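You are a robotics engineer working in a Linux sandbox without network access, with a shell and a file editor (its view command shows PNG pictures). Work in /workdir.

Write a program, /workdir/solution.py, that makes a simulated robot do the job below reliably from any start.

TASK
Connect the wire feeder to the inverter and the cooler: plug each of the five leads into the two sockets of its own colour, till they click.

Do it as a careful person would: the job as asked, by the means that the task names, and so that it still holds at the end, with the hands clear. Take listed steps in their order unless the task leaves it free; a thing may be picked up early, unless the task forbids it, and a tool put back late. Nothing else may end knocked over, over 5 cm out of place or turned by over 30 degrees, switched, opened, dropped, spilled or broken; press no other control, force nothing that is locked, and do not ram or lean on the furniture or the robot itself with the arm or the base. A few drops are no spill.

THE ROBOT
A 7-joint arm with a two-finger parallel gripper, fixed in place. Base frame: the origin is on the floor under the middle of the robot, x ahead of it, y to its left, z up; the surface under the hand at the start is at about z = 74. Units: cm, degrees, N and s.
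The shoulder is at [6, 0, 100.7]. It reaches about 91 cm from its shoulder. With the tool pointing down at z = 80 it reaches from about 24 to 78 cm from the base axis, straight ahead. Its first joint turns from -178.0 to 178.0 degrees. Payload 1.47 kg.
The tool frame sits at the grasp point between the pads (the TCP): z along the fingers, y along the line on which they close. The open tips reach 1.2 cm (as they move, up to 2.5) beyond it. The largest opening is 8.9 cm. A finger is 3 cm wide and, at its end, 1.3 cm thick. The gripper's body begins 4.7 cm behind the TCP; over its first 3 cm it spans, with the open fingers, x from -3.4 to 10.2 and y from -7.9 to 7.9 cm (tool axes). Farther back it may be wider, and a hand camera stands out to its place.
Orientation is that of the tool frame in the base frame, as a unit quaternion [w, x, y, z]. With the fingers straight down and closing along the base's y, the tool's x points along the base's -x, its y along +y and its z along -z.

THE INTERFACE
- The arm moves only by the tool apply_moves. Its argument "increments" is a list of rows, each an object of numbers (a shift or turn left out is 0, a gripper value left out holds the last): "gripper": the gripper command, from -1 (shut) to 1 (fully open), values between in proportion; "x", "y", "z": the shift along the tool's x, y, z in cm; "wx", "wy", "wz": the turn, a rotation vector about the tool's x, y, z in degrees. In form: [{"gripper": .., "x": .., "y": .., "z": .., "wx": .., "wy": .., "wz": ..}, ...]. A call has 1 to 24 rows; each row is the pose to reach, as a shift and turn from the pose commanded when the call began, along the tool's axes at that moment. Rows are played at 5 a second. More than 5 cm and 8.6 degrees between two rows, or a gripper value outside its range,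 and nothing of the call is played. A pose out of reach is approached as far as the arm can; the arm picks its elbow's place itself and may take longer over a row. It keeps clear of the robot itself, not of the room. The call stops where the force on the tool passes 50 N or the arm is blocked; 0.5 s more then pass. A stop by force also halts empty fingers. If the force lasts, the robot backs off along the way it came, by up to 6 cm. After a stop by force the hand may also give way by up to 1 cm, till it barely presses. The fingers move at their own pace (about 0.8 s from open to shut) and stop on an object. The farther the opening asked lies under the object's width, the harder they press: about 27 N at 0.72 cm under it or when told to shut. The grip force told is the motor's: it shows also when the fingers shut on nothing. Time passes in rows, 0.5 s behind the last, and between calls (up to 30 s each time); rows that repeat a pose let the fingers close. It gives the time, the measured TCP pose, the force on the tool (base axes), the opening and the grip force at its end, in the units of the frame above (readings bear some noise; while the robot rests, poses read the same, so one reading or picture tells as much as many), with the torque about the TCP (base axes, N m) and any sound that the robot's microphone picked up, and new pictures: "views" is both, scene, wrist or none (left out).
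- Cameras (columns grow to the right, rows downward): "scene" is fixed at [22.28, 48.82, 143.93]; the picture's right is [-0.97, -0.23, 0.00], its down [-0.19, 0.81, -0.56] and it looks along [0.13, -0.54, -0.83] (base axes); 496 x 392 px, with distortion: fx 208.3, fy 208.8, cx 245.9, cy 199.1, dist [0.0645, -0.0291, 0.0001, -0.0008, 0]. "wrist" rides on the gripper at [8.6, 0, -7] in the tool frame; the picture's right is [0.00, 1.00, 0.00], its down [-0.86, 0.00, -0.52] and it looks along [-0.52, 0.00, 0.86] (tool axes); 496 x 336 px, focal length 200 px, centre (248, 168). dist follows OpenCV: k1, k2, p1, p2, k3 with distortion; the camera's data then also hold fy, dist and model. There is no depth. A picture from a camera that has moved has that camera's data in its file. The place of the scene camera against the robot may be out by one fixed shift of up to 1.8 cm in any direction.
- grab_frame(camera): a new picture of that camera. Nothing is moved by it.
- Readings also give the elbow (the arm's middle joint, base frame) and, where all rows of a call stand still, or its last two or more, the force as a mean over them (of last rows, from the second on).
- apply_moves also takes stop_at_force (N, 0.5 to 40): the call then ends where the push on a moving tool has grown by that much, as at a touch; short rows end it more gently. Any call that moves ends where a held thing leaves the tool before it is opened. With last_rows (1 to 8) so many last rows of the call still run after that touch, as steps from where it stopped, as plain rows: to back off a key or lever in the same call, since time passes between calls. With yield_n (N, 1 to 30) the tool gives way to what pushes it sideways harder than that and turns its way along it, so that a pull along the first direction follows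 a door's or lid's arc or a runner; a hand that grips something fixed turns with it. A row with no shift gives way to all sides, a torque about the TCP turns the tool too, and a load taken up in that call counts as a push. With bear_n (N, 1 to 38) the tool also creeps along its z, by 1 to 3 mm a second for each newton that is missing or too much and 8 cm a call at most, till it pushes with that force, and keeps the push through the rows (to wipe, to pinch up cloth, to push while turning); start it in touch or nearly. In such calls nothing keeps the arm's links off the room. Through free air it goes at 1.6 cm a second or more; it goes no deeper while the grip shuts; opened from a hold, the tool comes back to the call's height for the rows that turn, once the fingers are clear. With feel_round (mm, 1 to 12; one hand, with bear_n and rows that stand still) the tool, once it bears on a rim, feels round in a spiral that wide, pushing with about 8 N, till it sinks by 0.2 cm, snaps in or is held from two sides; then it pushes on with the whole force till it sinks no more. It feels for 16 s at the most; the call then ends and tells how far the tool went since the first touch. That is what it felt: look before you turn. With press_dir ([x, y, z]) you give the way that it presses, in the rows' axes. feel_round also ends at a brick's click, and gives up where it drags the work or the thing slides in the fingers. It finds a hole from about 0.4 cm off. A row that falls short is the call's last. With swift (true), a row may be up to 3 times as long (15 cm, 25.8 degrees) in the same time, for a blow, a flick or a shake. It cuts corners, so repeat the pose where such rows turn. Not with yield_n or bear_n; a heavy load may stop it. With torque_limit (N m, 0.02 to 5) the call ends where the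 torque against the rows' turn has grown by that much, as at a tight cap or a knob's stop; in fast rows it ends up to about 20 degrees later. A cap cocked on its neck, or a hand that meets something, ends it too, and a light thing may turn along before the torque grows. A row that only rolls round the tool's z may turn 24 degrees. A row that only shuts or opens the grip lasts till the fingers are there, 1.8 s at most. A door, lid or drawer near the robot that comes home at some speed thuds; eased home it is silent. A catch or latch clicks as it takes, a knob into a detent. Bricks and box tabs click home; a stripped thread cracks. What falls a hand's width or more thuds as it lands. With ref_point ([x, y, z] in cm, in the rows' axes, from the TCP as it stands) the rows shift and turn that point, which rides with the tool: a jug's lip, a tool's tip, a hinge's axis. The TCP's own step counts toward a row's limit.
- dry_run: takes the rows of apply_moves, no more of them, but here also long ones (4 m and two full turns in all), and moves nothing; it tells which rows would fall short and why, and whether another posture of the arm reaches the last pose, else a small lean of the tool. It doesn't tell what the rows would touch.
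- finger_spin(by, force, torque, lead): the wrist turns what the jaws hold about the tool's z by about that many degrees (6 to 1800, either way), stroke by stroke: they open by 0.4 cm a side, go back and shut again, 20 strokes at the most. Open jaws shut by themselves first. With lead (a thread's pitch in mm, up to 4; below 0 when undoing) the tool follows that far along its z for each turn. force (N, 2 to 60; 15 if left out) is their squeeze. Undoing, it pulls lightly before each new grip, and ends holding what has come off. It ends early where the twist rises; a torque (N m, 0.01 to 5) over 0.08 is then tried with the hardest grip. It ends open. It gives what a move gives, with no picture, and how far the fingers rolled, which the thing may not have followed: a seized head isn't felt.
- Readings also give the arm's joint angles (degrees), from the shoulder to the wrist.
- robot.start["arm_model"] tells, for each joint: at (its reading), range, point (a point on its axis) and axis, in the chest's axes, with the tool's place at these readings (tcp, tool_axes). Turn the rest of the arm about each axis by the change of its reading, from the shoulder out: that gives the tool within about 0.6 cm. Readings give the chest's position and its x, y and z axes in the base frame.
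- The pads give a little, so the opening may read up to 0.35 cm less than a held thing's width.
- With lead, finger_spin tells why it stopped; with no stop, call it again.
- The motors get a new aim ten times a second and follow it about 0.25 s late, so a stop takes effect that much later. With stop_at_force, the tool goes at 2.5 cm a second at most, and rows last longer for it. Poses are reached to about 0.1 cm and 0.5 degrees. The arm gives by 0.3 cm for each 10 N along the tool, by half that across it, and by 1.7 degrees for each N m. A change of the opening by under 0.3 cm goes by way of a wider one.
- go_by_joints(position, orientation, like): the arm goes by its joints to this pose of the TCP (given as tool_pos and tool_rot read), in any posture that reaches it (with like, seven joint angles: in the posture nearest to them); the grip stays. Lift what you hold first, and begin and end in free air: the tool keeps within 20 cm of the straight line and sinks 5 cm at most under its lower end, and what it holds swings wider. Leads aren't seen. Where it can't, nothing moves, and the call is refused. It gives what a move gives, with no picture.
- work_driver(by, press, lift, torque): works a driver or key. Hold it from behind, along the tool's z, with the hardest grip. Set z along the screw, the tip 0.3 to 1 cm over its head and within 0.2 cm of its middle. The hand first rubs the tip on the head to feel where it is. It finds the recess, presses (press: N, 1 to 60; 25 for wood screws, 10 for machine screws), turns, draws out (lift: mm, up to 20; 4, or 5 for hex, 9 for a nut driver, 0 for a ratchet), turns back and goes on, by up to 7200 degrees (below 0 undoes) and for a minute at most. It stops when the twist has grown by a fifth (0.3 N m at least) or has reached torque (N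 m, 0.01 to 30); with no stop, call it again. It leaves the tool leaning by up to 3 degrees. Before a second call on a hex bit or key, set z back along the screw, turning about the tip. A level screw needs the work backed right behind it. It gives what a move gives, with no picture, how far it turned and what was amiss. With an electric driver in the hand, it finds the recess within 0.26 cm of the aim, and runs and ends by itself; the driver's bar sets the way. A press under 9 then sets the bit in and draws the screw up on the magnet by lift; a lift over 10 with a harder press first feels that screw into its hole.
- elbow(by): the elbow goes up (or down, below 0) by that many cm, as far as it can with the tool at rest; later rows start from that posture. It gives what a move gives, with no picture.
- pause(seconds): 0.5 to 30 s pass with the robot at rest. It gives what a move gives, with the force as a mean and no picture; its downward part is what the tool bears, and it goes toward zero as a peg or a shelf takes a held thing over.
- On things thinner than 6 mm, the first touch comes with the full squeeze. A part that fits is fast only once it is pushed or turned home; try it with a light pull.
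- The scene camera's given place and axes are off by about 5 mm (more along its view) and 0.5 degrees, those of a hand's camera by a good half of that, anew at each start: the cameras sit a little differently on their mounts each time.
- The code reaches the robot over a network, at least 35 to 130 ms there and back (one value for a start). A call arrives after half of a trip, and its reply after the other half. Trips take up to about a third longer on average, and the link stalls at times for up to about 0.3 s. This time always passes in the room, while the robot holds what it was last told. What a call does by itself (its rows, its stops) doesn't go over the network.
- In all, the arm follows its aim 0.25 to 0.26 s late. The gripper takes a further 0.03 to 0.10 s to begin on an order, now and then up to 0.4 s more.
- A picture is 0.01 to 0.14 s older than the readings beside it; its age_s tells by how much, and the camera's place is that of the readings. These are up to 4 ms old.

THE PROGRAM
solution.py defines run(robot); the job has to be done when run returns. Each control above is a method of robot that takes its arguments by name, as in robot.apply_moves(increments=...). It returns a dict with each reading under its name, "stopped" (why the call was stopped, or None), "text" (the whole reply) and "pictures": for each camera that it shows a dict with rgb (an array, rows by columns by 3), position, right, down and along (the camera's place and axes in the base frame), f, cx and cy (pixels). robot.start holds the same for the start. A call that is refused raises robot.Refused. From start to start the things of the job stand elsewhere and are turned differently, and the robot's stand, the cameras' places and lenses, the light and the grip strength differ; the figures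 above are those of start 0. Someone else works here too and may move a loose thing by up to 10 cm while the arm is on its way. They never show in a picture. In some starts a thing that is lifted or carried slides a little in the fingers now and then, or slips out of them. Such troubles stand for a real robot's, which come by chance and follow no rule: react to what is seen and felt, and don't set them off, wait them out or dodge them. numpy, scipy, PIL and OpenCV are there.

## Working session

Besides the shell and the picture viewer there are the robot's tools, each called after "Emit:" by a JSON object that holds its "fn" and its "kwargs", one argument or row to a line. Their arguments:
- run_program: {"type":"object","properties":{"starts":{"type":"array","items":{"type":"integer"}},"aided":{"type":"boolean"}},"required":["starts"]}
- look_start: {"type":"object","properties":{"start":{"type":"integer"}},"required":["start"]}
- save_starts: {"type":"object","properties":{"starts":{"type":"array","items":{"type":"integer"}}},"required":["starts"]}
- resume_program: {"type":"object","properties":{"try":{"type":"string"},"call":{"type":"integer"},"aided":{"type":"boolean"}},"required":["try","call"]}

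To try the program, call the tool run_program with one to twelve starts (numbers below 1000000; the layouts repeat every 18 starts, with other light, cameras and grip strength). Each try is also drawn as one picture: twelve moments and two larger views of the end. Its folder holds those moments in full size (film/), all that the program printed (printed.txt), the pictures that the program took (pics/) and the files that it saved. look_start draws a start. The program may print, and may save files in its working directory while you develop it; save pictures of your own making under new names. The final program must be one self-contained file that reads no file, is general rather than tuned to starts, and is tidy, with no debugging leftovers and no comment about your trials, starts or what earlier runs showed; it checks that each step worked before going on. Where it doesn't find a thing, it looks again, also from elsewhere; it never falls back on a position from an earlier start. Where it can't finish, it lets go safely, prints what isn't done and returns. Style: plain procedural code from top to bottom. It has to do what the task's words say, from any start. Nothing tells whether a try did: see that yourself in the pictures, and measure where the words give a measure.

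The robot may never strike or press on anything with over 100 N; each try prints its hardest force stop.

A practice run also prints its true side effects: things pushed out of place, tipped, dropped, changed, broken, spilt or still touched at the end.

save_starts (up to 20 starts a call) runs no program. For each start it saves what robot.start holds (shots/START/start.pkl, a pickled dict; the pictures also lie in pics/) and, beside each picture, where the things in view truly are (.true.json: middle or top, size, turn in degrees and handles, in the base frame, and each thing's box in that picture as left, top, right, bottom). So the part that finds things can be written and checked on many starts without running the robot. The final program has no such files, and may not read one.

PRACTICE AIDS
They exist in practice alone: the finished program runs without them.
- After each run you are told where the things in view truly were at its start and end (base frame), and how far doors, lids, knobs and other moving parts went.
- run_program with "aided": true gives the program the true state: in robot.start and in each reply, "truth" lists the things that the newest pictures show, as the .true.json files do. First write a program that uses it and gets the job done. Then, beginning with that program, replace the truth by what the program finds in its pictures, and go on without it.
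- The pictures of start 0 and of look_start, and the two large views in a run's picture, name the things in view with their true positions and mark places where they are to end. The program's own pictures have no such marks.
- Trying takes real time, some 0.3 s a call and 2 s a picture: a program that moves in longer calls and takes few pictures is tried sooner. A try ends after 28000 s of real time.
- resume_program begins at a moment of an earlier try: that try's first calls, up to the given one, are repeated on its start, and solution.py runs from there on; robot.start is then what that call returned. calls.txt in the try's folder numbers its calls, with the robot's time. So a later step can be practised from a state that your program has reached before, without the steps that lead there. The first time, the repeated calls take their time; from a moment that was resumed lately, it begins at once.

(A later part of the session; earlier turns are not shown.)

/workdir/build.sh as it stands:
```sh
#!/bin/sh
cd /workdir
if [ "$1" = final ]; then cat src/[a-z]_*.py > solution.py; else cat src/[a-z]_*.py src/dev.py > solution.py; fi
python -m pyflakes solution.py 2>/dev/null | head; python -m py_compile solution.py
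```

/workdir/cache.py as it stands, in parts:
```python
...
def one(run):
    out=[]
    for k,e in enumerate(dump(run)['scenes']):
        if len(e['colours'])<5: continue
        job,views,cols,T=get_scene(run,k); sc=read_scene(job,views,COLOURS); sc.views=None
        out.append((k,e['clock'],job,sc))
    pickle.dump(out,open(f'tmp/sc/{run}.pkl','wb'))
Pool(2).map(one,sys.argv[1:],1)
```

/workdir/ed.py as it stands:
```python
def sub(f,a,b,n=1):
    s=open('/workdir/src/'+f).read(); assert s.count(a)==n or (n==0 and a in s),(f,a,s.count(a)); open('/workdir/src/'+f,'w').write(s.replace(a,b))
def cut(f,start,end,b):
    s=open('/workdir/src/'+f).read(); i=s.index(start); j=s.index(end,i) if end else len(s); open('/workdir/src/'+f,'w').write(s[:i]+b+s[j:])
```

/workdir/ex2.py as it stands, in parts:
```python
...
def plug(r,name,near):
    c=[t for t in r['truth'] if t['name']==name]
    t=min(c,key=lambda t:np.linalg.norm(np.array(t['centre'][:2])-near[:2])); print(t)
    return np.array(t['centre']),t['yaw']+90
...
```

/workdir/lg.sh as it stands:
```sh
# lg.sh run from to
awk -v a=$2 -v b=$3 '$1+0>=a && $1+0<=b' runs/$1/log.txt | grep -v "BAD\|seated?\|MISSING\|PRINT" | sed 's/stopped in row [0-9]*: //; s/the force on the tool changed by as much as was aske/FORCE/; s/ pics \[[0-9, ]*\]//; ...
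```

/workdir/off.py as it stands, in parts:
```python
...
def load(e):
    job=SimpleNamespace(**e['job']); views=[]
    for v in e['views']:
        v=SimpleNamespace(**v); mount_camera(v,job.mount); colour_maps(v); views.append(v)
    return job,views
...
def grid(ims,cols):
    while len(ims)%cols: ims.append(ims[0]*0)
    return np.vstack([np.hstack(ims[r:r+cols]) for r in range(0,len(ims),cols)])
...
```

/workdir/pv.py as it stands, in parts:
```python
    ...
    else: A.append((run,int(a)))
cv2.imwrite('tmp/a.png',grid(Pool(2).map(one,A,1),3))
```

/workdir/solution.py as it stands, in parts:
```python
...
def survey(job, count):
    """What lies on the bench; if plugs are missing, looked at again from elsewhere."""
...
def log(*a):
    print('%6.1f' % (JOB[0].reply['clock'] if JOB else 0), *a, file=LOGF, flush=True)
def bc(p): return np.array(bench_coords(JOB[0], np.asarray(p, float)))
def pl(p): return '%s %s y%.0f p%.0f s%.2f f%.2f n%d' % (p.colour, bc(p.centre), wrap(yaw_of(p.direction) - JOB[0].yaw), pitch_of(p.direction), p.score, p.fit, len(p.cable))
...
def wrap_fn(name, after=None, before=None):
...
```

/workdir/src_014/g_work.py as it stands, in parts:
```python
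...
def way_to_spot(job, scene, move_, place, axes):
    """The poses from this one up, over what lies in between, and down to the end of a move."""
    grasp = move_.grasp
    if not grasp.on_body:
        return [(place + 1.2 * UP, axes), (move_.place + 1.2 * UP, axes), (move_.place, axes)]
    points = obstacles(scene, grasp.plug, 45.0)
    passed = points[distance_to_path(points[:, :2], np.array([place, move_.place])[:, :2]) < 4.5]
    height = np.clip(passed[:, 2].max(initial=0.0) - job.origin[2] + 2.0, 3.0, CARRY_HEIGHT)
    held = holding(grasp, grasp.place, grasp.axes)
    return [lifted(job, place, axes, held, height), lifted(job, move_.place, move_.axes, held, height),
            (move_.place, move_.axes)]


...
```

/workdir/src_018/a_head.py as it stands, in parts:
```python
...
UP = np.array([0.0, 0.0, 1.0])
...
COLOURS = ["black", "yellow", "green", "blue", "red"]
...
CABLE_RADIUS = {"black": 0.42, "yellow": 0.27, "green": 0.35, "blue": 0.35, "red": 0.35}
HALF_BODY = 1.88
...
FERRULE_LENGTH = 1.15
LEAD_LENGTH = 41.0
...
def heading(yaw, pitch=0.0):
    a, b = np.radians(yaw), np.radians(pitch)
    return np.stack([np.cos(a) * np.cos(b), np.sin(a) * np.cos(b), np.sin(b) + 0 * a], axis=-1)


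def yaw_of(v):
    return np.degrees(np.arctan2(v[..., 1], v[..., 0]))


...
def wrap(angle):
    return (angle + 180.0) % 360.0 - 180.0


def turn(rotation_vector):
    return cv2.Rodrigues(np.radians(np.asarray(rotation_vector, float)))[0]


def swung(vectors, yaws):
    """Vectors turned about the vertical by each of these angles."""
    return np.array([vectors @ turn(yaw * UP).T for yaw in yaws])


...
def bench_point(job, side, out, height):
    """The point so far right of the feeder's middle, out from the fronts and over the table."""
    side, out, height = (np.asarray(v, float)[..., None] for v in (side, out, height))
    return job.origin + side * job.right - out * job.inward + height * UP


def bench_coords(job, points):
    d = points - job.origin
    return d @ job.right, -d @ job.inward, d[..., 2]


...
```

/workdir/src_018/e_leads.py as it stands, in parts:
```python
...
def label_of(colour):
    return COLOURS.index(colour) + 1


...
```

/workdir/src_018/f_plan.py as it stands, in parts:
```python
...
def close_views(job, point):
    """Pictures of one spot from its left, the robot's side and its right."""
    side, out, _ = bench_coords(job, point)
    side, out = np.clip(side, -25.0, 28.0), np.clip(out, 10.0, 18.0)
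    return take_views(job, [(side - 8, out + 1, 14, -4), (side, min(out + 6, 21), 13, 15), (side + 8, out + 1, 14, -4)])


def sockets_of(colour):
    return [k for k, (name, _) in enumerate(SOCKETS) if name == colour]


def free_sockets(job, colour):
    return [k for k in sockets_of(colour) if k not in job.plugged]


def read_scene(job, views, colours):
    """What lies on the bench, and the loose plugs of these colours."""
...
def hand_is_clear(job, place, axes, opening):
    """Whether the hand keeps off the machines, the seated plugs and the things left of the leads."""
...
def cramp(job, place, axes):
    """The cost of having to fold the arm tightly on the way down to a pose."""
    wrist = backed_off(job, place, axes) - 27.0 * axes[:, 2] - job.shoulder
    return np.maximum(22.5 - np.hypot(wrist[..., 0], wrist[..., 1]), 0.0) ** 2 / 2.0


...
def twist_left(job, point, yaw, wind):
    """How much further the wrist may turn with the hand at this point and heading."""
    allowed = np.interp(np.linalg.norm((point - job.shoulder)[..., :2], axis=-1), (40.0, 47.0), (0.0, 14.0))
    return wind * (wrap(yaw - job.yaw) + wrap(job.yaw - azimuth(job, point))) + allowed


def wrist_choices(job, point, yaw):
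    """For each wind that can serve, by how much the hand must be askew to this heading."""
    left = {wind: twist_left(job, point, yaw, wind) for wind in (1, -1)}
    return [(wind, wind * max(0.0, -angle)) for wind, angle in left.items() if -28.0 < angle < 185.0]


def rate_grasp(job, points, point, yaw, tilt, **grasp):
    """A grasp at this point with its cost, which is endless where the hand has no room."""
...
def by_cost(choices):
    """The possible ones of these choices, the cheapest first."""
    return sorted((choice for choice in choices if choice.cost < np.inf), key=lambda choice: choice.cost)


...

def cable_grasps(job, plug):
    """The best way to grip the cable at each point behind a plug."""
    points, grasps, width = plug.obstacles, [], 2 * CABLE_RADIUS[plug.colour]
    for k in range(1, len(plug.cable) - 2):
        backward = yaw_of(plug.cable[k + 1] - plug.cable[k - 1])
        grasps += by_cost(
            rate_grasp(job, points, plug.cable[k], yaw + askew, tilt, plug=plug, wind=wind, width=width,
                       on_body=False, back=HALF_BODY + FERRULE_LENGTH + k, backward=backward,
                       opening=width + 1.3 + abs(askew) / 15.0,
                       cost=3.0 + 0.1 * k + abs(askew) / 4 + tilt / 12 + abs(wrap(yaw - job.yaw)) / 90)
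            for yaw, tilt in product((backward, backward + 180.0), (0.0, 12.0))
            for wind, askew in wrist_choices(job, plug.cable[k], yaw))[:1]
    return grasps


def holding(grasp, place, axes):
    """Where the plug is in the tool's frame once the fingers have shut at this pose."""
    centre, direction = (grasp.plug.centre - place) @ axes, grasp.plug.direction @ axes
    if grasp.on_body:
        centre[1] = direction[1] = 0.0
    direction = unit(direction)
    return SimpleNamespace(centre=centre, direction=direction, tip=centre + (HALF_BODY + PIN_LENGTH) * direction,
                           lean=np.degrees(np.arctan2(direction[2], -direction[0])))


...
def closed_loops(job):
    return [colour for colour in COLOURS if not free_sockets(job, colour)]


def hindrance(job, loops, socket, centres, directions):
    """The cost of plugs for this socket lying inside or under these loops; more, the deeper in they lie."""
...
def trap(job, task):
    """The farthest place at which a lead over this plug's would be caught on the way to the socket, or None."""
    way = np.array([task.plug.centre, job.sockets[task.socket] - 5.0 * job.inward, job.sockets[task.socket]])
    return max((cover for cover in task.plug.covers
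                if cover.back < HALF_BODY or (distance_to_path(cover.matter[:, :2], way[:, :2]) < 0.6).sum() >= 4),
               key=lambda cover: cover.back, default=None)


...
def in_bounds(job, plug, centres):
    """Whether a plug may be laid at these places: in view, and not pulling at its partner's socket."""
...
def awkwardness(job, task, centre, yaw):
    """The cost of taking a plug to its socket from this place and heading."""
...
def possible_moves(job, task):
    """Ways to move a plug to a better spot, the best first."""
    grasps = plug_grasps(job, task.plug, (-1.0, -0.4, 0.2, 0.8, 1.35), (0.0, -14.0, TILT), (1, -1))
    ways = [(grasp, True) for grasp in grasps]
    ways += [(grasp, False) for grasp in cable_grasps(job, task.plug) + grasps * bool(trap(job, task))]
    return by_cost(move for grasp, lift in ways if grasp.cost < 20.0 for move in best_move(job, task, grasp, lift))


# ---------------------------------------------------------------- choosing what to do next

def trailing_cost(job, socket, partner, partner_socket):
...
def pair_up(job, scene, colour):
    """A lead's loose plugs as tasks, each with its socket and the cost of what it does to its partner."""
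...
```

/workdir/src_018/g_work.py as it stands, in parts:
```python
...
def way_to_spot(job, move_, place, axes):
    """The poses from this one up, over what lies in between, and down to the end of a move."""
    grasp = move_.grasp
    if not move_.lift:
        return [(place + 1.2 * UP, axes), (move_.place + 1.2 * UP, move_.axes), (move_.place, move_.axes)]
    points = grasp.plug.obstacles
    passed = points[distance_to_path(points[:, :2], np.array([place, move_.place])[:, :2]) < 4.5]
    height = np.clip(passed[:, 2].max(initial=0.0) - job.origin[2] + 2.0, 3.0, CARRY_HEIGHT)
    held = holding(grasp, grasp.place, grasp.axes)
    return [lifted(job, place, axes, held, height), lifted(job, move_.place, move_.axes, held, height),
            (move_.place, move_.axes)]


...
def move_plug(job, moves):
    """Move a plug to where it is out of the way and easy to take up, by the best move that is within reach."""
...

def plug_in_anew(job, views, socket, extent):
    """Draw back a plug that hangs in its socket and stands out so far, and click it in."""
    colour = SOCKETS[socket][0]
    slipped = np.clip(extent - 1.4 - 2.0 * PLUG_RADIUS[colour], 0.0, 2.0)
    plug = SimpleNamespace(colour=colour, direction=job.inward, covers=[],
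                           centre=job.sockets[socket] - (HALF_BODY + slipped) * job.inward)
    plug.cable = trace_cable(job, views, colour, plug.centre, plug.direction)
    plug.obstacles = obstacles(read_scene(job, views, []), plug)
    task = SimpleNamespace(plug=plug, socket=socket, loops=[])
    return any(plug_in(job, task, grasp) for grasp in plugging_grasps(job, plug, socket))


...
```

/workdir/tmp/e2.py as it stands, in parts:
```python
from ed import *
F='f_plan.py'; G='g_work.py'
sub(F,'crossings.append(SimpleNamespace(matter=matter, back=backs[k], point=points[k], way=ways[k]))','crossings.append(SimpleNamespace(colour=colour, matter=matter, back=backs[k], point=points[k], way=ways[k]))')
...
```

```bash
cd /workdir && cat > tmp/e1.py <<'E'
from ed import *
cut('f_plan.py','def cable_grasps','def holding','''def cable_grasps(job, plug, k):
    """The ways to grip the cable at its k-th point behind a plug, the cheapest first."""
    width, backward = 2 * CABLE_RADIUS[plug.colour], yaw_of(plug.cable[k + 1] - plug.cable[k - 1])
    return by_cost(
        rate_grasp(job, plug.obstacles, plug.cable[k], yaw + askew, tilt, plug=plug, wind=wind, width=width,
                   on_body=False, back=HALF_BODY + FERRULE_LENGTH + k, backward=backward,
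                   opening=width + 1.3 + abs(askew) / 15.0,
                   cost=3.0 + 0.1 * k + abs(askew) / 4 + tilt / 12 + abs(wrap(yaw - job.yaw)) / 90)
        for yaw, tilt in product((backward, backward + 180.0), (0.0, 12.0))
        for wind, askew in wrist_choices(job, plug.cable[k], yaw))


''')
sub('f_plan.py','''    ways += [(grasp, False) for grasp in cable_grasps(job, task.plug) + grasps * bool(trap(job, task))]
''','''    ways += [(grasp, False) for k in range(1, len(task.plug.cable) - 2) for grasp in cable_grasps(job, task.plug, k)[:1]]
    ways += [(grasp, False) for grasp in grasps if trap(job, task)]
''')
sub('f_plan.py','''# ---------------------------------------------------------------- choosing what to do next
''','''# ---------------------------------------------------------------- freeing a lead that is hooked into another
# Hoisted by its middle, a lead slides out from under whatever lies on it.

def hooked(job, scene, colour):
    """Whether a lead passes under a closed loop that it needn't cross, or both over and under another lead."""
    def crossings(lower, upper, behind):
        return [cover.point for plug in scene.plugs.get(lower, []) for cover in plug.covers
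                if cover.colour == upper and cover.back > behind]

    sockets = sockets_of(colour)
    apart = [other for other in closed_loops(job) if sockets_of(other)[0] > sockets[1] or sockets_of(other)[1] < sockets[0]]
    return (any(crossings(colour, other, 10.0) for other in apart)
            or any(np.linalg.norm(under - over) > 3.0 for other in COLOURS
                   for under, over in product(crossings(colour, other, 5.0), crossings(other, colour, 5.0))))


def best_hoist(job, scene, tasks, grasp):
    """Where best to lay a whole lead that is hoisted with this grasp: a list of one move or none."""
    plugs, colour = [task.plug for task in tasks], grasp.plug.colour
    sides, outs, yaws = np.mgrid[-33:job.table_end - 2:3, 13:job.table_depth - 2:3, -120:121:20].reshape(3, -1)
    places, ahead = bench_point(job, sides, outs, 2.9), np.mean([plug.centre for plug in plugs], axis=0) - grasp.place
    turns = wrap(job.yaw + yaws - yaw_of(ahead))
    twist = twist_left(job, places, yaw_of(grasp.axes[:, 1]) - 90.0, grasp.wind) + grasp.wind * turns
    costs = np.abs(yaws) / 40 + np.abs(turns) / 90 + 40.0 * ((twist < 0.0) | (twist > 170.0) | (np.abs(turns) > 150.0))
    others = cKDTree(np.vstack([scene.matter[scene.labels != label_of(colour)], job.sockets])[:, :2])
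    loops = [other for other in COLOURS if job.plugged.intersection(sockets_of(other))]
    for task in tasks:
        paths = places[:, None] + swung(np.vstack([task.plug.centre, task.plug.cable]) - grasp.place, turns)
        centres, crowding = paths[:, 0], np.clip(1.5 - others.query(paths[..., :2])[0] / 2.0, 0, 1)
        costs += (40.0 * ~in_bounds(job, task.plug, centres) + 3.0 * crowding[:, 0] + 0.4 * crowding.sum(axis=1)
                  + 5.0 * (bench_coords(job, paths)[1].max(axis=1) > job.table_depth - 1.0)
                  + hindrance(job, loops, task.socket, centres, heading(job.yaw + yaws)) / 2
                  + np.linalg.norm(centres - job.sockets[task.socket], axis=1) / 10)
    best = SimpleNamespace(cost=np.inf)
    for k in np.argsort(costs)[:100]:
        spin = turn(turns[k] * UP)
        axes = spin @ grasp.axes
        if costs[k] < 40.0 and hand_is_clear(job, places[k], axes, grasp.opening):
            cost = (grasp.cost + costs[k] + cramp(job, places[k], axes) + 0.4 * (LEAD_LENGTH / 2 - grasp.back)
                    + sum(awkwardness(job, task, places[k] + spin @ (task.plug.centre - grasp.place), job.yaw + yaws[k])
                          for task in tasks) / 4)
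            if cost < best.cost:
                best = SimpleNamespace(cost=cost, grasp=grasp, place=places[k], axes=axes, lift=True, spot=places[k],
                                       ahead=heading(job.yaw + yaws[k]))
    return by_cost([best])


def possible_hoists(job, scene, colour):
    """Ways to hoist a lead and lay it on free ground, the best first."""
    grasps = by_cost(grasp for plug in scene.plugs[colour] for k in range(10, len(plug.cable) - 1)
                     for wind in (1, -1) for grasp in [g for g in cable_grasps(job, plug, k) if g.wind == wind][:1])
    tasks = pair_up(job, scene, colour)
    return by_cost(move for grasp in grasps if grasp.cost < 12.0 for move in best_hoist(job, scene, tasks, grasp))


# ---------------------------------------------------------------- choosing what to do next
''')
sub('g_work.py','''    points = grasp.plug.obstacles
    passed =''','''    if not grasp.on_body:
        top = (LEAD_LENGTH + 6.0 - grasp.back) * UP
        return [(place + top, axes)] + [(move_.place + offset, move_.axes) for offset in (
            10.0 * move_.ahead + top, 8.0 * move_.ahead + 12.0 * UP, 0.0)]
    points = grasp.plug.obstacles
    passed =''')
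sub('g_work.py','''def plug_in_anew(''','''def untangle(job, scene, colour):
    """Look closely at a lead's middle, then hoist it out from among the others."""
    middle = max((plug.cable for plug in scene.plugs[colour]), key=len)[-1]
    scene = read_scene(job, scene.views + close_views(job, middle), [colour])
    move_plug(job, possible_hoists(job, scene, colour))


def plug_in_anew(''')
E
PYTHONPATH=. python tmp/e1.py && cat > ph.py <<'E'
# ph.py run t ... -> hoist plans on cached scenes
from off import *
def one(a):
    run,t=a; k,t,job,sc=[e for e in pickle.load(open(f'tmp/sc/{run}.pkl','rb')) if e[1]<=t+1][-1]; K=6
    im=top(job,sc,K); im=np.vstack([im,im[:12]*0+30]); t0=time.time()
    px=lambda p:np.stack([(bench_coords(job,p)[0]+46)*K,bench_coords(job,p)[1]*K],-1).astype(np.int32)
    txt=''
    for c in sc.plugs:
        if len(free_sockets(job,c))==2 and hooked(job,sc,c):
            ms=possible_hoists(job,sc,c); txt+=' '+c
            if ms:
                m=ms[0]; g=m.grasp; R=m.axes@g.axes.T; txt+=' %.0f/%.0f b%.0f w%d'%(g.cost,m.cost,g.back,g.wind)
                cv2.circle(im,tuple(px(g.place)),6,(255,255,0),2); cv2.circle(im,tuple(px(m.place)),6,(0,160,255),2)
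                for p in sc.plugs[c]: cv2.polylines(im,[px(m.place+(np.vstack([p.centre+3*p.direction,p.cable])-g.place)@R.T)],False,(0,160,255),2)
    cv2.putText(im,run[4:]+' t%d'%t+txt+' %.0fs'%(time.time()-t0),(5,210),0,.42,(255,255,255),1); return im
from multiprocessing import Pool
A=[]
for a in sys.argv[1:]:
    if 'start' in a: run=a
    else: A.append((run,int(a)))
cv2.imwrite('tmp/a.png',grid(Pool(2).map(one,A,1),3))
E
OMP_NUM_THREADS=1 python ph.py 018_start55 784 961 1302 1682 018_start109 963 1364 1796 018_start73 793 1235 018_start91 847 1033 1382
```

```text
(no output)
```

View /workdir/tmp/a.png

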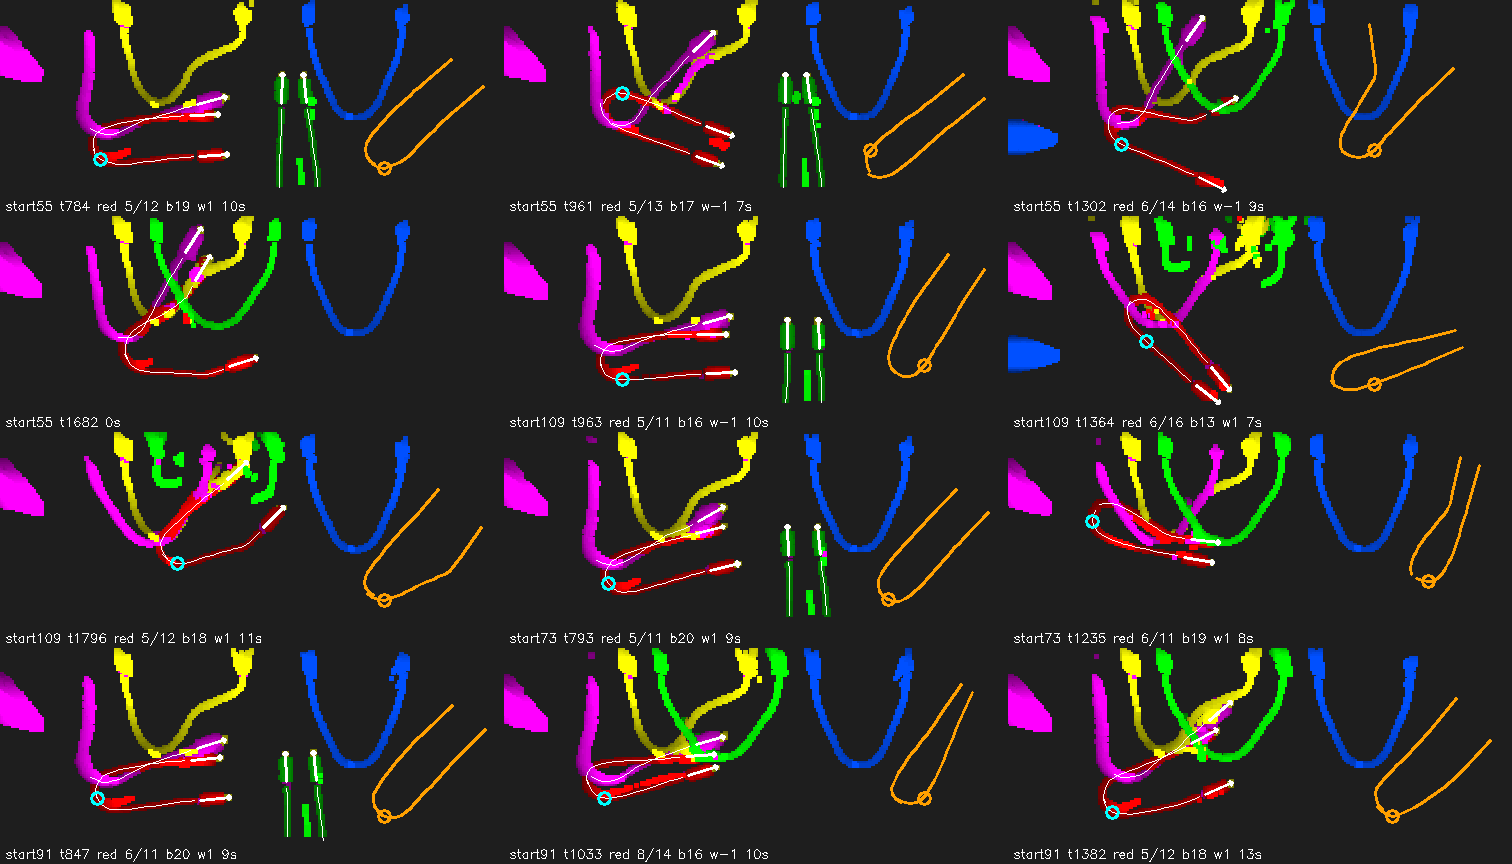

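```bash
cd /workdir && ./build.sh && cat >> solution.py <<'E'

def _fa(r, job, place, axes, force):
    if HO[0] and job.reply['grip_width'] < 1.5 and job.place[2] > 84:
        p = job.robot.grab_frame(camera='scene')
        cv2.imwrite('h%02d.png' % HO[1], p['pictures']['scene']['rgb'][..., ::-1]); HO[1] += 1
        log('   at', bc(job.place), 'F', job.force)
HO = [0, 0]
wrap_fn('feel_along', _fa)
def _ld(job, m):
    g = m.grasp; R = m.axes @ g.axes.T
    log('   ahead %.0f' % wrap(yaw_of(m.ahead) - job.yaw), 'predicted', bc(m.place + R @ (g.plug.centre - g.place)), 'y%.0f' % wrap(yaw_of(R @ g.plug.direction) - job.yaw))
wrap_fn('lay_down', before=_ld)
def connect_leads(job):
    HO[0] = 1; last = None
    for count, colour in enumerate(['red', 'black', 'green', 'yellow', 'blue', None]):
        scene = survey(job, count)
        if last:
            for p in scene.plugs[last]: log('   landed', pl(p))
        last = colour
        if colour:
            try:
                untangle(job, scene, colour)
            except Trouble as t:
                log('!! TROUBLE', t)
E
python -m py_compile solution.py
```

```text
(no output)
```

Emit:
{"fn": "run_program", "kwargs": {
  "starts": [1,3,7,16],
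  "aided": true
}}

```text
start 1: the program ran to its end; ended at 606 s after 302 calls; force stops 0; side effects: none; picture: runs/019_start1/film.png
truly, at the start (base frame, cm): yellow control lead middle [35.9, 32.9, 74.4]; yellow plug middle [42.6, 38.6, 74.9], turned -32.0 degrees; yellow plug middle [47.7, 35.4, 74.9], turned -33.0 degrees; black power lead middle [34.5, 18.3, 74.8]; black plug middle [36.2, 30.0, 75.1], turned -24.0 degrees; black plug middle [42.1, 27.9, 75.1], turned -25.0 degrees; red water hose middle [36.5, 14.6, 74.6]; red plug middle [44.5, 22.9, 75.0], turned -57.0 degrees; red plug middle [46.4, 20.8, 74.8], turned -45.0 degrees; green gas hose middle [50.2, 13.0, 74.5]; green plug middle [54.8, 24.0, 74.8], turned -37.0 degrees; green plug middle [58.8, 21.3, 74.8], turned -33.0 degrees; blue water hose middle [57.1, 4.7, 74.5]; blue plug middle [65.6, 13.2, 74.8], turned -60.0 degrees; blue plug middle [68.6, 8.0, 74.8], turned -59.0 degrees
truly, at the end (base frame, cm): yellow control lead middle [32.5, 30.9, 74.4]; yellow plug middle [24.6, 37.1, 74.9], turned 68.0 degrees; yellow plug middle [35.7, 43.0, 74.9], turned 35.0 degrees; black power lead middle [21.3, 39.0, 76.6]; black plug middle [29.0, 47.9, 75.1], turned -50.0 degrees; black plug middle [26.6, 48.9, 75.4], turned 59.0 degrees; red water hose middle [37.5, 13.8, 74.5]; red plug middle [39.2, 25.9, 74.8], turned -23.0 degrees; red plug middle [47.0, 22.0, 74.8], turned -37.0 degrees; green gas hose middle [49.9, 15.3, 74.6]; green plug middle [59.4, 22.4, 74.9], turned -70.0 degrees; blue water hose middle [60.5, -3.2, 74.5]; blue plug middle [52.0, 6.7, 74.8], turned 25.0 degrees; blue plug middle [61.9, 8.9, 74.8], turned 13.0 degrees; brass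 tip holder middle [8.9, 48.5, 76.5], turned -45.0 degrees; gas diffuser middle [4.3, 53.1, 76.4], turned -45.0 degrees

start 3: the program ran to its end; ended at 605 s after 291 calls; force stops 0; side effects: none; picture: runs/019_start3/film.png
truly, at the start (base frame, cm): yellow control lead middle [42.1, 10.9, 74.5]; yellow plug middle [53.6, 14.5, 74.9], turned -87.0 degrees; yellow plug middle [53.9, 8.5, 74.9], turned -87.0 degrees; black power lead middle [45.1, 2.0, 74.6]; black plug middle [57.0, 1.9, 75.1], turned -105.0 degrees; black plug middle [55.5, -3.9, 75.1], turned -105.0 degrees; red water hose middle [42.9, -13.7, 74.5]; red plug middle [54.8, -12.2, 74.8], turned -97.0 degrees; red plug middle [54.1, -18.2, 74.8], turned -97.0 degrees; green gas hose middle [40.4, -34.8, 74.8]; green plug middle [48.1, -25.6, 74.8], turned -53.0 degrees; green plug middle [50.9, -29.5, 74.9], turned -50.0 degrees; blue water hose middle [45.0, -34.3, 75.3]; blue plug middle [54.1, -41.6, 75.0], turned -141.0 degrees; blue plug middle [52.4, -43.2, 74.9], turned -128.0 degrees
truly, at the end (base frame, cm): yellow control lead middle [48.0, 7.3, 74.5]; yellow plug middle [59.0, 3.4, 74.9], turned -119.0 degrees; yellow plug middle [58.2, 1.3, 74.9], turned -114.0 degrees; black power lead middle [49.7, -2.1, 74.6]; black plug middle [61.1, -2.7, 75.1], turned -112.0 degrees; black plug middle [59.9, -9.2, 75.1], turned -110.0 degrees; red water hose middle [48.1, -19.9, 74.5]; red plug middle [59.0, -23.8, 74.8], turned -119.0 degrees; red plug middle [58.4, -25.5, 74.8], turned -112.0 degrees; green gas hose middle [49.8, -16.6, 74.9]; green plug middle [59.7, -22.1, 74.8], turned -124.0 degrees; green plug middle [61.1, -18.3, 75.0], turned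 -92.0 degrees; blue water hose middle [52.1, -32.0, 75.7]; blue plug middle [64.0, -31.6, 74.8], turned 88.0 degrees; blue plug middle [63.2, -33.4, 74.9], turned 1.0 degrees; brass tip holder middle [45.6, 33.0, 76.5], turned -90.0 degrees

start 7: the program ran to its end; ended at 666 s after 317 calls; force stops 0; side effects: hu green lead is still touched; picture: runs/019_start7/film.png
truly, at the start (base frame, cm): yellow control lead middle [19.1, 37.5, 74.5]; yellow plug middle [27.0, 46.5, 74.9], turned -56.0 degrees; yellow plug middle [30.4, 41.6, 74.9], turned -56.0 degrees; black power lead middle [30.3, 35.0, 74.6]; black plug middle [40.8, 40.7, 75.1], turned -76.0 degrees; black plug middle [42.3, 34.9, 75.1], turned -76.0 degrees; red water hose middle [45.3, 18.2, 74.7]; red plug middle [51.0, 28.9, 74.8], turned -43.0 degrees; red plug middle [55.7, 24.1, 74.9], turned -45.0 degrees; green gas hose middle [46.9, 14.2, 74.7]; green plug middle [58.6, 16.2, 74.9], turned -95.0 degrees; green plug middle [58.5, 11.0, 74.8], turned -92.0 degrees; blue water hose middle [67.5, -2.4, 74.5]; blue plug middle [72.1, 8.7, 74.8], turned -37.0 degrees; blue plug middle [76.9, 5.1, 74.8], turned -37.0 degrees
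truly, at the end (base frame, cm): yellow control lead middle [20.8, 36.4, 74.5]; yellow plug middle [31.3, 41.8, 74.9], turned -77.0 degrees; yellow plug middle [32.3, 38.5, 74.9], turned -64.0 degrees; black power lead middle [21.2, 23.2, 78.0]; black plug middle [26.6, 30.6, 75.2], turned -54.0 degrees; black plug middle [30.6, 19.6, 75.2], turned -76.0 degrees; red water hose middle [59.8, 2.6, 74.6]; red plug middle [71.1, 5.2, 74.9], turned -85.0 degrees; red plug middle [69.7, 7.9, 75.0], turned -55.0 degrees; green gas hose middle [14.8, 19.7, 77.1]; green plug middle [14.0, 31.5, 75.2], turned -25.0 degrees; green plug middle [28.3, 21.4, 75.1], turned -44.0 degrees; blue water hose middle [55.0, 7.7, 75.5]; blue plug middle [64.6, 14.7, 75.0], turned -71.0 degrees; blue plug middle [67.7, 4.3, 76.4], turned -94.0 degrees

start 16: the program ran to its end; ended at 649 s after 306 calls; force stops 0; side effects: none; picture: runs/019_start16/film.png
truly, at the start (base frame, cm): yellow control lead middle [37.8, 18.9, 74.5]; yellow plug middle [48.2, 25.0, 74.9], turned -74.0 degrees; yellow plug middle [49.9, 19.2, 74.9], turned -74.0 degrees; black power lead middle [30.0, 0.4, 74.9]; black plug middle [38.2, 7.8, 75.4], turned 142.0 degrees; black plug middle [40.3, 5.0, 75.2], turned 104.0 degrees; red water hose middle [34.7, -9.3, 74.5]; red plug middle [46.4, -8.4, 74.8], turned -101.0 degrees; red plug middle [45.9, -13.7, 74.8], turned -97.0 degrees; green gas hose middle [42.2, -19.2, 74.5]; green plug middle [53.4, -23.3, 74.8], turned -125.0 degrees; green plug middle [50.0, -28.2, 74.8], turned -125.0 degrees; blue water hose middle [38.2, -42.9, 74.4]; blue plug middle [47.2, -34.9, 74.8], turned -63.0 degrees; blue plug middle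 [49.9, -40.2, 74.8], turned -63.0 degrees
truly, at the end (base frame, cm): yellow control lead middle [29.3, -24.8, 78.0]; yellow plug middle [41.6, -15.3, 75.5], turned -63.0 degrees; yellow plug middle [31.3, -37.1, 74.9], turned -140.0 degrees; black power lead middle [42.4, -1.1, 76.5]; black plug middle [53.6, -1.8, 75.4], turned -179.0 degrees; black plug middle [54.0, 1.0, 75.1], turned 95.0 degrees; red water hose middle [39.7, -9.8, 74.5]; red plug middle [50.8, -12.7, 74.8], turned -120.0 degrees; red plug middle [49.5, -17.2, 74.8], turned -116.0 degrees; green gas hose middle [40.9, 8.5, 75.3]; green plug middle [50.0, 16.6, 74.9], turned -68.0 degrees; green plug middle [53.1, 8.6, 74.9], turned -73.0 degrees; blue water hose middle [41.8, -28.8, 74.5]; blue plug middle [50.9, -21.8, 74.8], turned -66.0 degrees; blue plug middle [52.7, -23.9, 74.8], turned -54.0 degrees; brass tip holder middle [35.6, 38.0, 76.5], turned -90.0 degrees
```

```bash
cd /workdir && for s in 1 3 7 16; do echo == $s; sh lg.sh 019_start$s 0 9999 | grep -v " scene \| err \| at \[.*F \[" | cut -c1-140; done; ls runs/019_start7
```

```text
== 1
 65.0 shifting cost 4.3 wind 1 open 2.0 body 0 roll None at [-6.9 30.7 2.6] back 15.0 total 9.9 to [28.6 10.1 1.2] y5 | next ['10c', '11c', 
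 84.8 . FORCE [-6.9 30.7 3.4] F [-0.4, 0.1, 3.1] w 1.94
 87.0 . FORCE [-6.9 30.6 3.4] F [-1.9, 0.2, 3.2] w 1.94
 104.5 !! TROUBLE no grip: the fingers stopped 0.6 cm short and 0.0 cm apart
 115.0 landed red [-0.8 15.2 0.8] y3 p0 s1.07 f0.95 n13
 115.0 landed red [-5.5 15.7 1. ] y-4 p-5 s1.06 f0.88 n13
 134.9 shifting cost 5.9 wind 1 open 2.1 body 0 roll None at [-3.3 28.2 2.6] back 15.0 total 13.2 to [-31.1 11.8 1.4] y28 | next ['14c', '15
 159.1 took 0.73 firm False lean 0 short -0.06
 159.1 ahead 40 predicted [-31.1 11.8 1.4] y28
 159.1 lay at [-24. 25. 2.9]
 198.7 . FORCE [-25.7 23.1 6.7] F [-0.2, -0.2, 2.7] w 0.73
 201.4 . FORCE [-25.3 23.6 6.1] F [-1.1, 0.8, 4.3] w 0.73
 227.4 landed black [-32. 9.3 1.1] y24 p-1 s1.01 f0.84 n16
 227.4 landed black [-34. 10.8 1.5] y35 p-13 s0.67 f0.98 n18
 242.8 shifting cost 5.2 wind -1 open 2.0 body 0 roll None at [10. 25.4 2.6] back 19.0 total 13.8 to [5.1 7.1 1.1] y17 | next ['15c', '15c',
 287.4 took 0.67 firm False lean -1 short 0.04
 287.4 ahead 20 predicted [5.1 7.1 1.1] y17
 287.4 lay at [ 9. 25. 2.9]
 294.4 . FORCE [10. 25.4 17.7] F [0.1, 0.4, -0.7] w 0.62
 298.4 . FORCE [10.1 25.5 22.2] F [-1.2, -0.5, -1.3] w 0.55
 322.5 . FORCE [ 9. 24.8 3.5] F [0.3, 0.1, 2.7] w 0.67
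 324.7 . FORCE [ 9. 24.8 3.4] F [0.9, 0.7, 3.0] w 0.67
 362.2 landed green [7.4 6.3 0.9] y-13 p0 s0.96 f0.91 n19
 362.2 landed green [14.8 7.4 0.9] y-16 p0 s0.89 f0.91 n19
 377.6 shifting cost 5.8 wind -1 open 1.8 body 0 roll None at [-19.7 20.6 2.6] back 20.0 total 11.4 to [-21.9 7.1 1.2] y55 | next ['12c', '1
 415.4 took 0.6 firm False lean 3 short 0.10
 415.4 ahead 20 predicted [-21.9 7.1 1.2] y55
 415.4 lay at [-18. 25. 2.9]
 416.2 . FORCE [-19.7 20.6 2.8] F [0.9, 0.2, 0.6] w 0.57
 445.2 . FORCE [-18.2 24.8 3.1] F [0.7, -0.3, 1.4] w 0.5
 447.5 . FORCE [-18.1 24.8 3.1] F [0.9, -0.4, 1.6] w 0.5
 449.9 . FORCE [-18.1 24.8 3.1] F [-0.2, -0.3, 2.0] w 0.51
 489.0 landed yellow [-27.8 19.9 0.9] y113 p-0 s1.01 f0.91 n17
 489.0 landed yellow [-23.9 8. 1. ] y78 p-2 s0.88 f0.91 n19
 504.1 shifting cost 4.8 wind 1 open 2.0 body 0 roll None at [14.5 25.8 2.6] back 18.0 total 10.8 to [16.5 16.5 1.1] y48 | next ['11c', '12c
 543.0 took 0.7 firm False lean -0 short -0.00
 543.0 ahead 40 predicted [16.5 16.5 1.1] y48
 543.0 lay at [30. 28. 2.9]
 574.5 . FORCE [30.3 27.8 3.3] F [0.7, -1.4, 2.3] w 0.59
 576.8 . FORCE [30.1 27.8 3.2] F [-0.9, -1.1, 3.0] w 0.59
 605.9 landed blue [18.4 13.6 0.8] y58 p0 s1.08 f0.87 n19
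 605.9 landed blue [12.9 22.1 0.8] y70 p0 s1.08 f0.87 n19
 605.9 END plugged []
== 3
 52.2 shifting cost 4.5 wind 1 open 2.0 body 0 roll None at [ 2.2 30.4 2.6] back 16.0 total 10.0 to [8.9 9.3 1.1] y-11 | next ['10c', '10c',
 77.0 took 0.63 firm False lean -0 short 0.02
 77.0 ahead 0 predicted [8.9 9.3 1.1] y-11
 77.0 lay at [ 6. 25. 2.9]
 77.9 . FORCE [ 2.2 30.4 2.7] F [-2.3, 2.3, 9.4] w 0.62
 113.7 . FORCE [ 6.1 23. 6. ] F [-0.7, 0.0, 4.4] w 0.64
 138.9 landed red [9.8 9.5 0.8] y-30 p0 s0.90 f0.65 n19
 138.9 landed red [11.5 10.2 0.8] y-23 p-0 s0.82 f0.68 n18
 153.4 shifting cost 5.1 wind -1 open 2.1 body 0 roll None at [-15.2 30.4 2.6] back 18.0 total 8.8 to [-9. 7.4 1.4] y-8 | next ['9c', '9c', 
 184.4 took 0.86 firm False lean -0 short -0.02
 184.4 ahead 0 predicted [-9. 7.4 1.4] y-8
 184.4 lay at [-12. 25. 2.9]
 217.6 . FORCE [-11.8 24.7 3.3] F [0.1, -1.5, 1.7] w 0.72
 219.9 . FORCE [-11.9 24.8 3.3] F [-0.1, -0.7, 2.1] w 0.72
 256.9 landed black [-4.9 8.8 1.1] y-20 p-0 s1.05 f0.91 n19
 256.9 landed black [-11.4 7.6 1.1] y-22 p-0 s1.01 f0.89 n19
 271.2 shifting cost 4.7 wind 1 open 2.0 body 0 roll None at [26.5 30.8 2.6] back 17.0 total 15.3 to [5.4 8.3 1.2] y-8 | next ['16c', '16c',
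 299.5 took 0.68 firm False lean 3 short 0.02
 299.5 ahead 0 predicted [5.4 8.3 1.2] y-8
 299.5 lay at [ 3. 25. 2.9]
 302.7 . FORCE [26.4 30.8 8.2] F [-0.1, -1.2, 1.7] w 0.72
 342.2 . FORCE [ 3. 24.2 3.9] F [0.3, 0.1, 1.5] w 0.6
 344.4 . FORCE [ 3. 24.3 3.9] F [0.4, 0.2, 1.6] w 0.6
 370.7 landed green [4.3 7.7 1. ] y-3 p-3 s0.79 f0.94 n19
 370.7 landed green [7.8 9.1 0.8] y-35 p0 s0.74 f0.88 n19
 388.9 shifting cost 4.4 wind -1 open 1.8 body 0 roll None at [-21.6 30.6 2.6] back 16.0 total 9.6 to [-18.1 9.3 1.2] y-11 | next ['10c', '1
 422.1 took 0.57 firm False lean 0 short -0.00
 422.1 ahead 0 predicted [-18.1 9.3 1.2] y-11
 422.1 lay at [-21. 25. 2.9]
 490.7 landed yellow [-15.4 10.5 1. ] y-24 p1 s0.80 f0.65 n17
 490.7 landed yellow [-17.4 9.6 0.9] y-29 p-0 s0.82 f0.62 n19
 512.5 shifting cost 4.3 wind 1 open 2.0 body 0 roll None at [25.7 29.6 7.6] back 15.0 total 9.4 to [19.1 7.8 -3.3] y-8 | next ['10c', '10c'
 539.5 took 0.6 firm False lean 15 short 0.03
 539.5 ahead 0 predicted [19.1 7.8 -3.3] y-8
 539.5 lay at [18. 22. 2.9]
 576.1 . FORCE [18. 20.5 5.2] F [0.3, 0.3, 2.3] w 0.6
 578.8 . FORCE [18. 21.1 4.4] F [0.5, -0.4, 3.3] w 0.6
 604.9 landed blue [18.2 10.2 0.9] y1 p-1 s0.62 f0.73 n10
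 604.9 landed blue [17.6 5. 0.9] y-0 p1 s0.63 f0.66 n16
 604.9 END plugged []
== 7
 63.1 shifting cost 4.2 wind 1 open 2.0 body 0 roll None at [ 3.4 21.2 2.6] back 14.0 total 13.3 to [24.3 11.4 1.1] y-13 | next ['13c', '14c
 89.8 . FORCE [ 3.5 21.2 2.9] F [-0.6, -0.7, 0.6] w 1.93
 93.9 took 0.64 firm False lean -0 short 0.17
 93.9 ahead 0 predicted [24.3 11.4 1.1] y-13
 93.9 lay at [21. 25. 2.9]
 153.9 landed red [20.9 11. 1. ] y5 p-4 s0.99 f0.90 n17
 153.9 landed red [24.8 10.8 0.8] y-24 p0 s0.94 f0.93 n18
 168.5 shifting cost 5.7 wind 1 open 2.1 body 0 roll None at [-25.4 23.9 2.6] back 20.0 total 8.7 to [-15. 9.5 1.4] y-2 | next ['9c', '9c', 
 201.3 took 0.8 firm False lean 165 short -0.05
 201.3 ahead 0 predicted [-15. 9.5 1.4] y-2
 201.3 lay at [-18. 28. 2.9]
 214.4 . FORCE [-23.8 22.9 29.5] F [-0.9, 0.1, -0.4] w 0.67
 232.9 . FORCE [-17.9 27.8 3.2] F [1.0, 0.6, 2.2] w 0.73
 235.4 . FORCE [-17.9 27.8 3.1] F [0.8, 0.9, 2.2] w 0.73
 263.9 landed black [-5.8 25.1 1.1] y-27 p-0 s1.14 f0.92 n4
 263.9 landed black [-23. 23.5 1.1] y18 p-0 s1.01 f0.79 n5
 278.3 shifting cost 5.3 wind 1 open 2.0 body 0 roll None at [-0.8 26.9 2.6] back 20.0 total 9.2 to [-9. 9.6 1.1] y-1 | next ['9c', '9c', '1
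 313.1 took 0.67 firm False lean 3 short 0.12
 313.1 ahead 0 predicted [-9. 9.6 1.1] y-1
 313.1 lay at [-12. 28. 2.9]
 409.2 shifting cost 5.0 wind 1 open 1.8 body 0 roll None at [-35.1 30.2 2.6] back 19.0 total 9.0 to [-9. 9.6 1.2] y6 | next ['9c', '10c', '
 437.2 . None thud, thud [-16.8 27.9 36.1] F [0.1, 0.2, -0.2] w 8.88
 449.4 . FORCE [-35.1 29.9 3.1] F [-0.9, -0.6, 4.1] w 1.81
 451.6 . FORCE [-35.1 29.9 3.1] F [-0.5, -2.1, 3.9] w 1.81
 467.9 !! TROUBLE no grip: the fingers stopped 0.4 cm short and 0.0 cm apart
 501.0 landed yellow [-23.5 13.6 1. ] y-18 p-1 s0.93 f0.80 n18
 501.0 landed yellow [-26.6 12. 1. ] y-32 p1 s0.91 f0.83 n19
 528.5 shifting cost 5.2 wind -1 open 2.0 body 0 roll None at [32.7 24.3 2.6] back 19.0 total 7.8 to [14.5 6.8 1.1] y-3 | next ['8c', '8c', 
 574.5 took 0.65 firm False lean -0 short 0.15
 574.5 ahead 0 predicted [14.5 6.8 1.1] y-3
 574.5 lay at [12. 25. 2.9]
 665.7 landed blue [25.7 12.8 2.2] y-48 p6 s0.92 f0.89 n18
 665.7 landed blue [16.1 7.7 0.9] y-26 p2 s0.84 f0.92 n15
 665.7 END plugged []
== 16
 63.5 shifting cost 4.9 wind -1 open 2.0 body 0 roll None at [ 1.9 30.5 2.6] back 18.0 total 10.5 to [2.7 7.3 1.1] y-7 | next ['11c', '12c',
 102.3 took 0.65 firm False lean -0 short -0.10
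 102.3 ahead 0 predicted [2.7 7.3 1.1] y-7
 102.3 lay at [ 0. 25. 2.9]
 107.7 . FORCE [ 1.9 30.5 13.7] F [1.0, 0.5, -2.8] w 0.63
 110.3 . FORCE [ 1.8 30.5 14.6] F [0.5, -0.4, 0.3] w 0.63
 117.0 . FORCE [ 1.7 30.6 26. ] F [0.9, 0.5, -1.2] w 0.74
 121.1 . FORCE [ 1.9 30.6 31.2] F [0.2, -0.9, -1.1] w 0.66
 128.2 . FORCE [ 0.6 20. 31.7] F [0.0, 0.4, -0.4] w 0.73
 132.3 . FORCE [ 0. 15.3 31.9] F [-0.1, -0.5, 0.1] w 0.6
 134.6 . FORCE [ 0. 15. 31.7] F [-0.1, -0.2, 0.0] w 0.61
 138.3 . FORCE [-0.1 15. 30.3] F [-0.6, 1.1, -6.6] w 0.59
 141.8 . FORCE [-0.1 15.4 26.7] F [2.0, -1.3, 3.8] w 0.59
 148.2 . FORCE [-0. 17. 15.9] F [-0.2, 1.2, -1.9] w 0.63
 188.2 landed red [8.2 9.2 0.8] y-25 p0 s1.05 f0.97 n19
 188.2 landed red [3.7 7.9 0.8] y-30 p-0 s0.99 f0.96 n19
 206.2 shifting cost 4.6 wind 1 open 2.1 body 0 roll None at [-5.8 29.2 2.6] back 14.0 total 11.5 to [-10.7 8.2 1.6] y8 | next ['12c', '13c'
 233.8 took 0.76 firm False lean -6 short 0.02
 233.8 ahead 0 predicted [-10.7 8.2 1.6] y8
 233.8 lay at [-9. 22. 2.9]
 269.2 . FORCE [-8.9 19.5 7. ] F [1.1, -0.6, 3.3] w 0.76
 272.1 . FORCE [-8.9 20.1 5.9] F [-0.6, -0.7, 4.2] w 0.76
 299.6 landed black [-9.9 4.7 1.1] y6 p0 s0.99 f0.75 n16
 299.6 landed black [-7.4 5.2 1.4] y-6 p-9 s0.90 f0.73 n16
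 313.7 shifting cost 5.0 wind 1 open 2.0 body 0 roll None at [ 6.5 22.5 2.6] back 19.0 total 8.5 to [-21. 7. 1.1] y4 | next ['9c', '9c', '10
 350.9 took 0.68 firm False lean 0 short -0.07
 350.9 ahead 0 predicted [-21. 7. 1.1] y4
 350.9 lay at [-18. 25. 2.9]
 359.5 . the force on the tool changed by as much as was ask [ 6.5 22.3 21.8] F [-0.5, 1.1, -1.4] w 0.61
 362.1 . FORCE [ 6.4 22.3 23.2] F [-0.8, 0.0, 0.3] w 0.69
 415.6 landed green [-26.5 8.5 1. ] y19 p5 s0.86 f0.92 n19
 415.6 landed green [-17.5 5.8 0.9] y14 p1 s0.81 f0.94 n19
 435.5 shifting cost 5.4 wind -1 open 1.8 body 0 roll None at [-23. 24. 2.6] back 20.0 total 13.0 to [12.9 9.5 1.3] y-3 | next ['13c', '14c'
 471.0 . FORCE [-22.8 24. 2.6] F [-0.2, -0.2, -1.0] w 1.86
 475.0 took 0.55 firm False lean 122 short 0.06
 475.0 ahead 0 predicted [12.9 9.5 1.3] y-3
 475.0 lay at [15. 28. 2.9]
 545.3 landed yellow [ 6.3 17.1 1.4] y16 p4 s0.96 f0.89 n11
 545.3 landed yellow [28. 27.3 0.9] y-49 p-0 s0.66 f0.88 n3
 562.8 shifting cost 5.0 wind 1 open 2.0 body 0 roll None at [31.3 22.4 2.6] back 20.0 total 8.2 to [22.9 14. 1.1] y18 | next ['9c', '9c', '
 594.1 took 0.65 firm False lean -0 short 0.13
 594.1 ahead 0 predicted [22.9 14. 1.1] y18
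 594.1 lay at [18. 19. 2.9]
 648.5 landed blue [15.1 6.1 0.8] y36 p-0 s0.85 f0.82 n19
 648.5 landed blue [12.9 7.9 0.8] y24 p0 s0.84 f0.84 n19
 648.5 END plugged []
calls.txt
dump.pkl
film
film.png
h00.png
h01.png
h02.png
h03.png
h04.png
h05.png
h06.png
h07.png
h08.png
h09.png
h10.png
h11.png
log.txt
pics
printed.txt
solution.py
```

```bash
cd /workdir && python - <<'E'
import cv2,glob,numpy as np
fs=sorted(glob.glob('runs/019_start1/h*.png'))[:12]
ims=[cv2.imread(f) for f in fs]
while len(ims)%4: ims.append(ims[0]*0)
cv2.imwrite('tmp/a.png',np.vstack([np.hstack(ims[r:r+4]) for r in range(0,len(ims),4)]))
E
```

```text
(no output)
```

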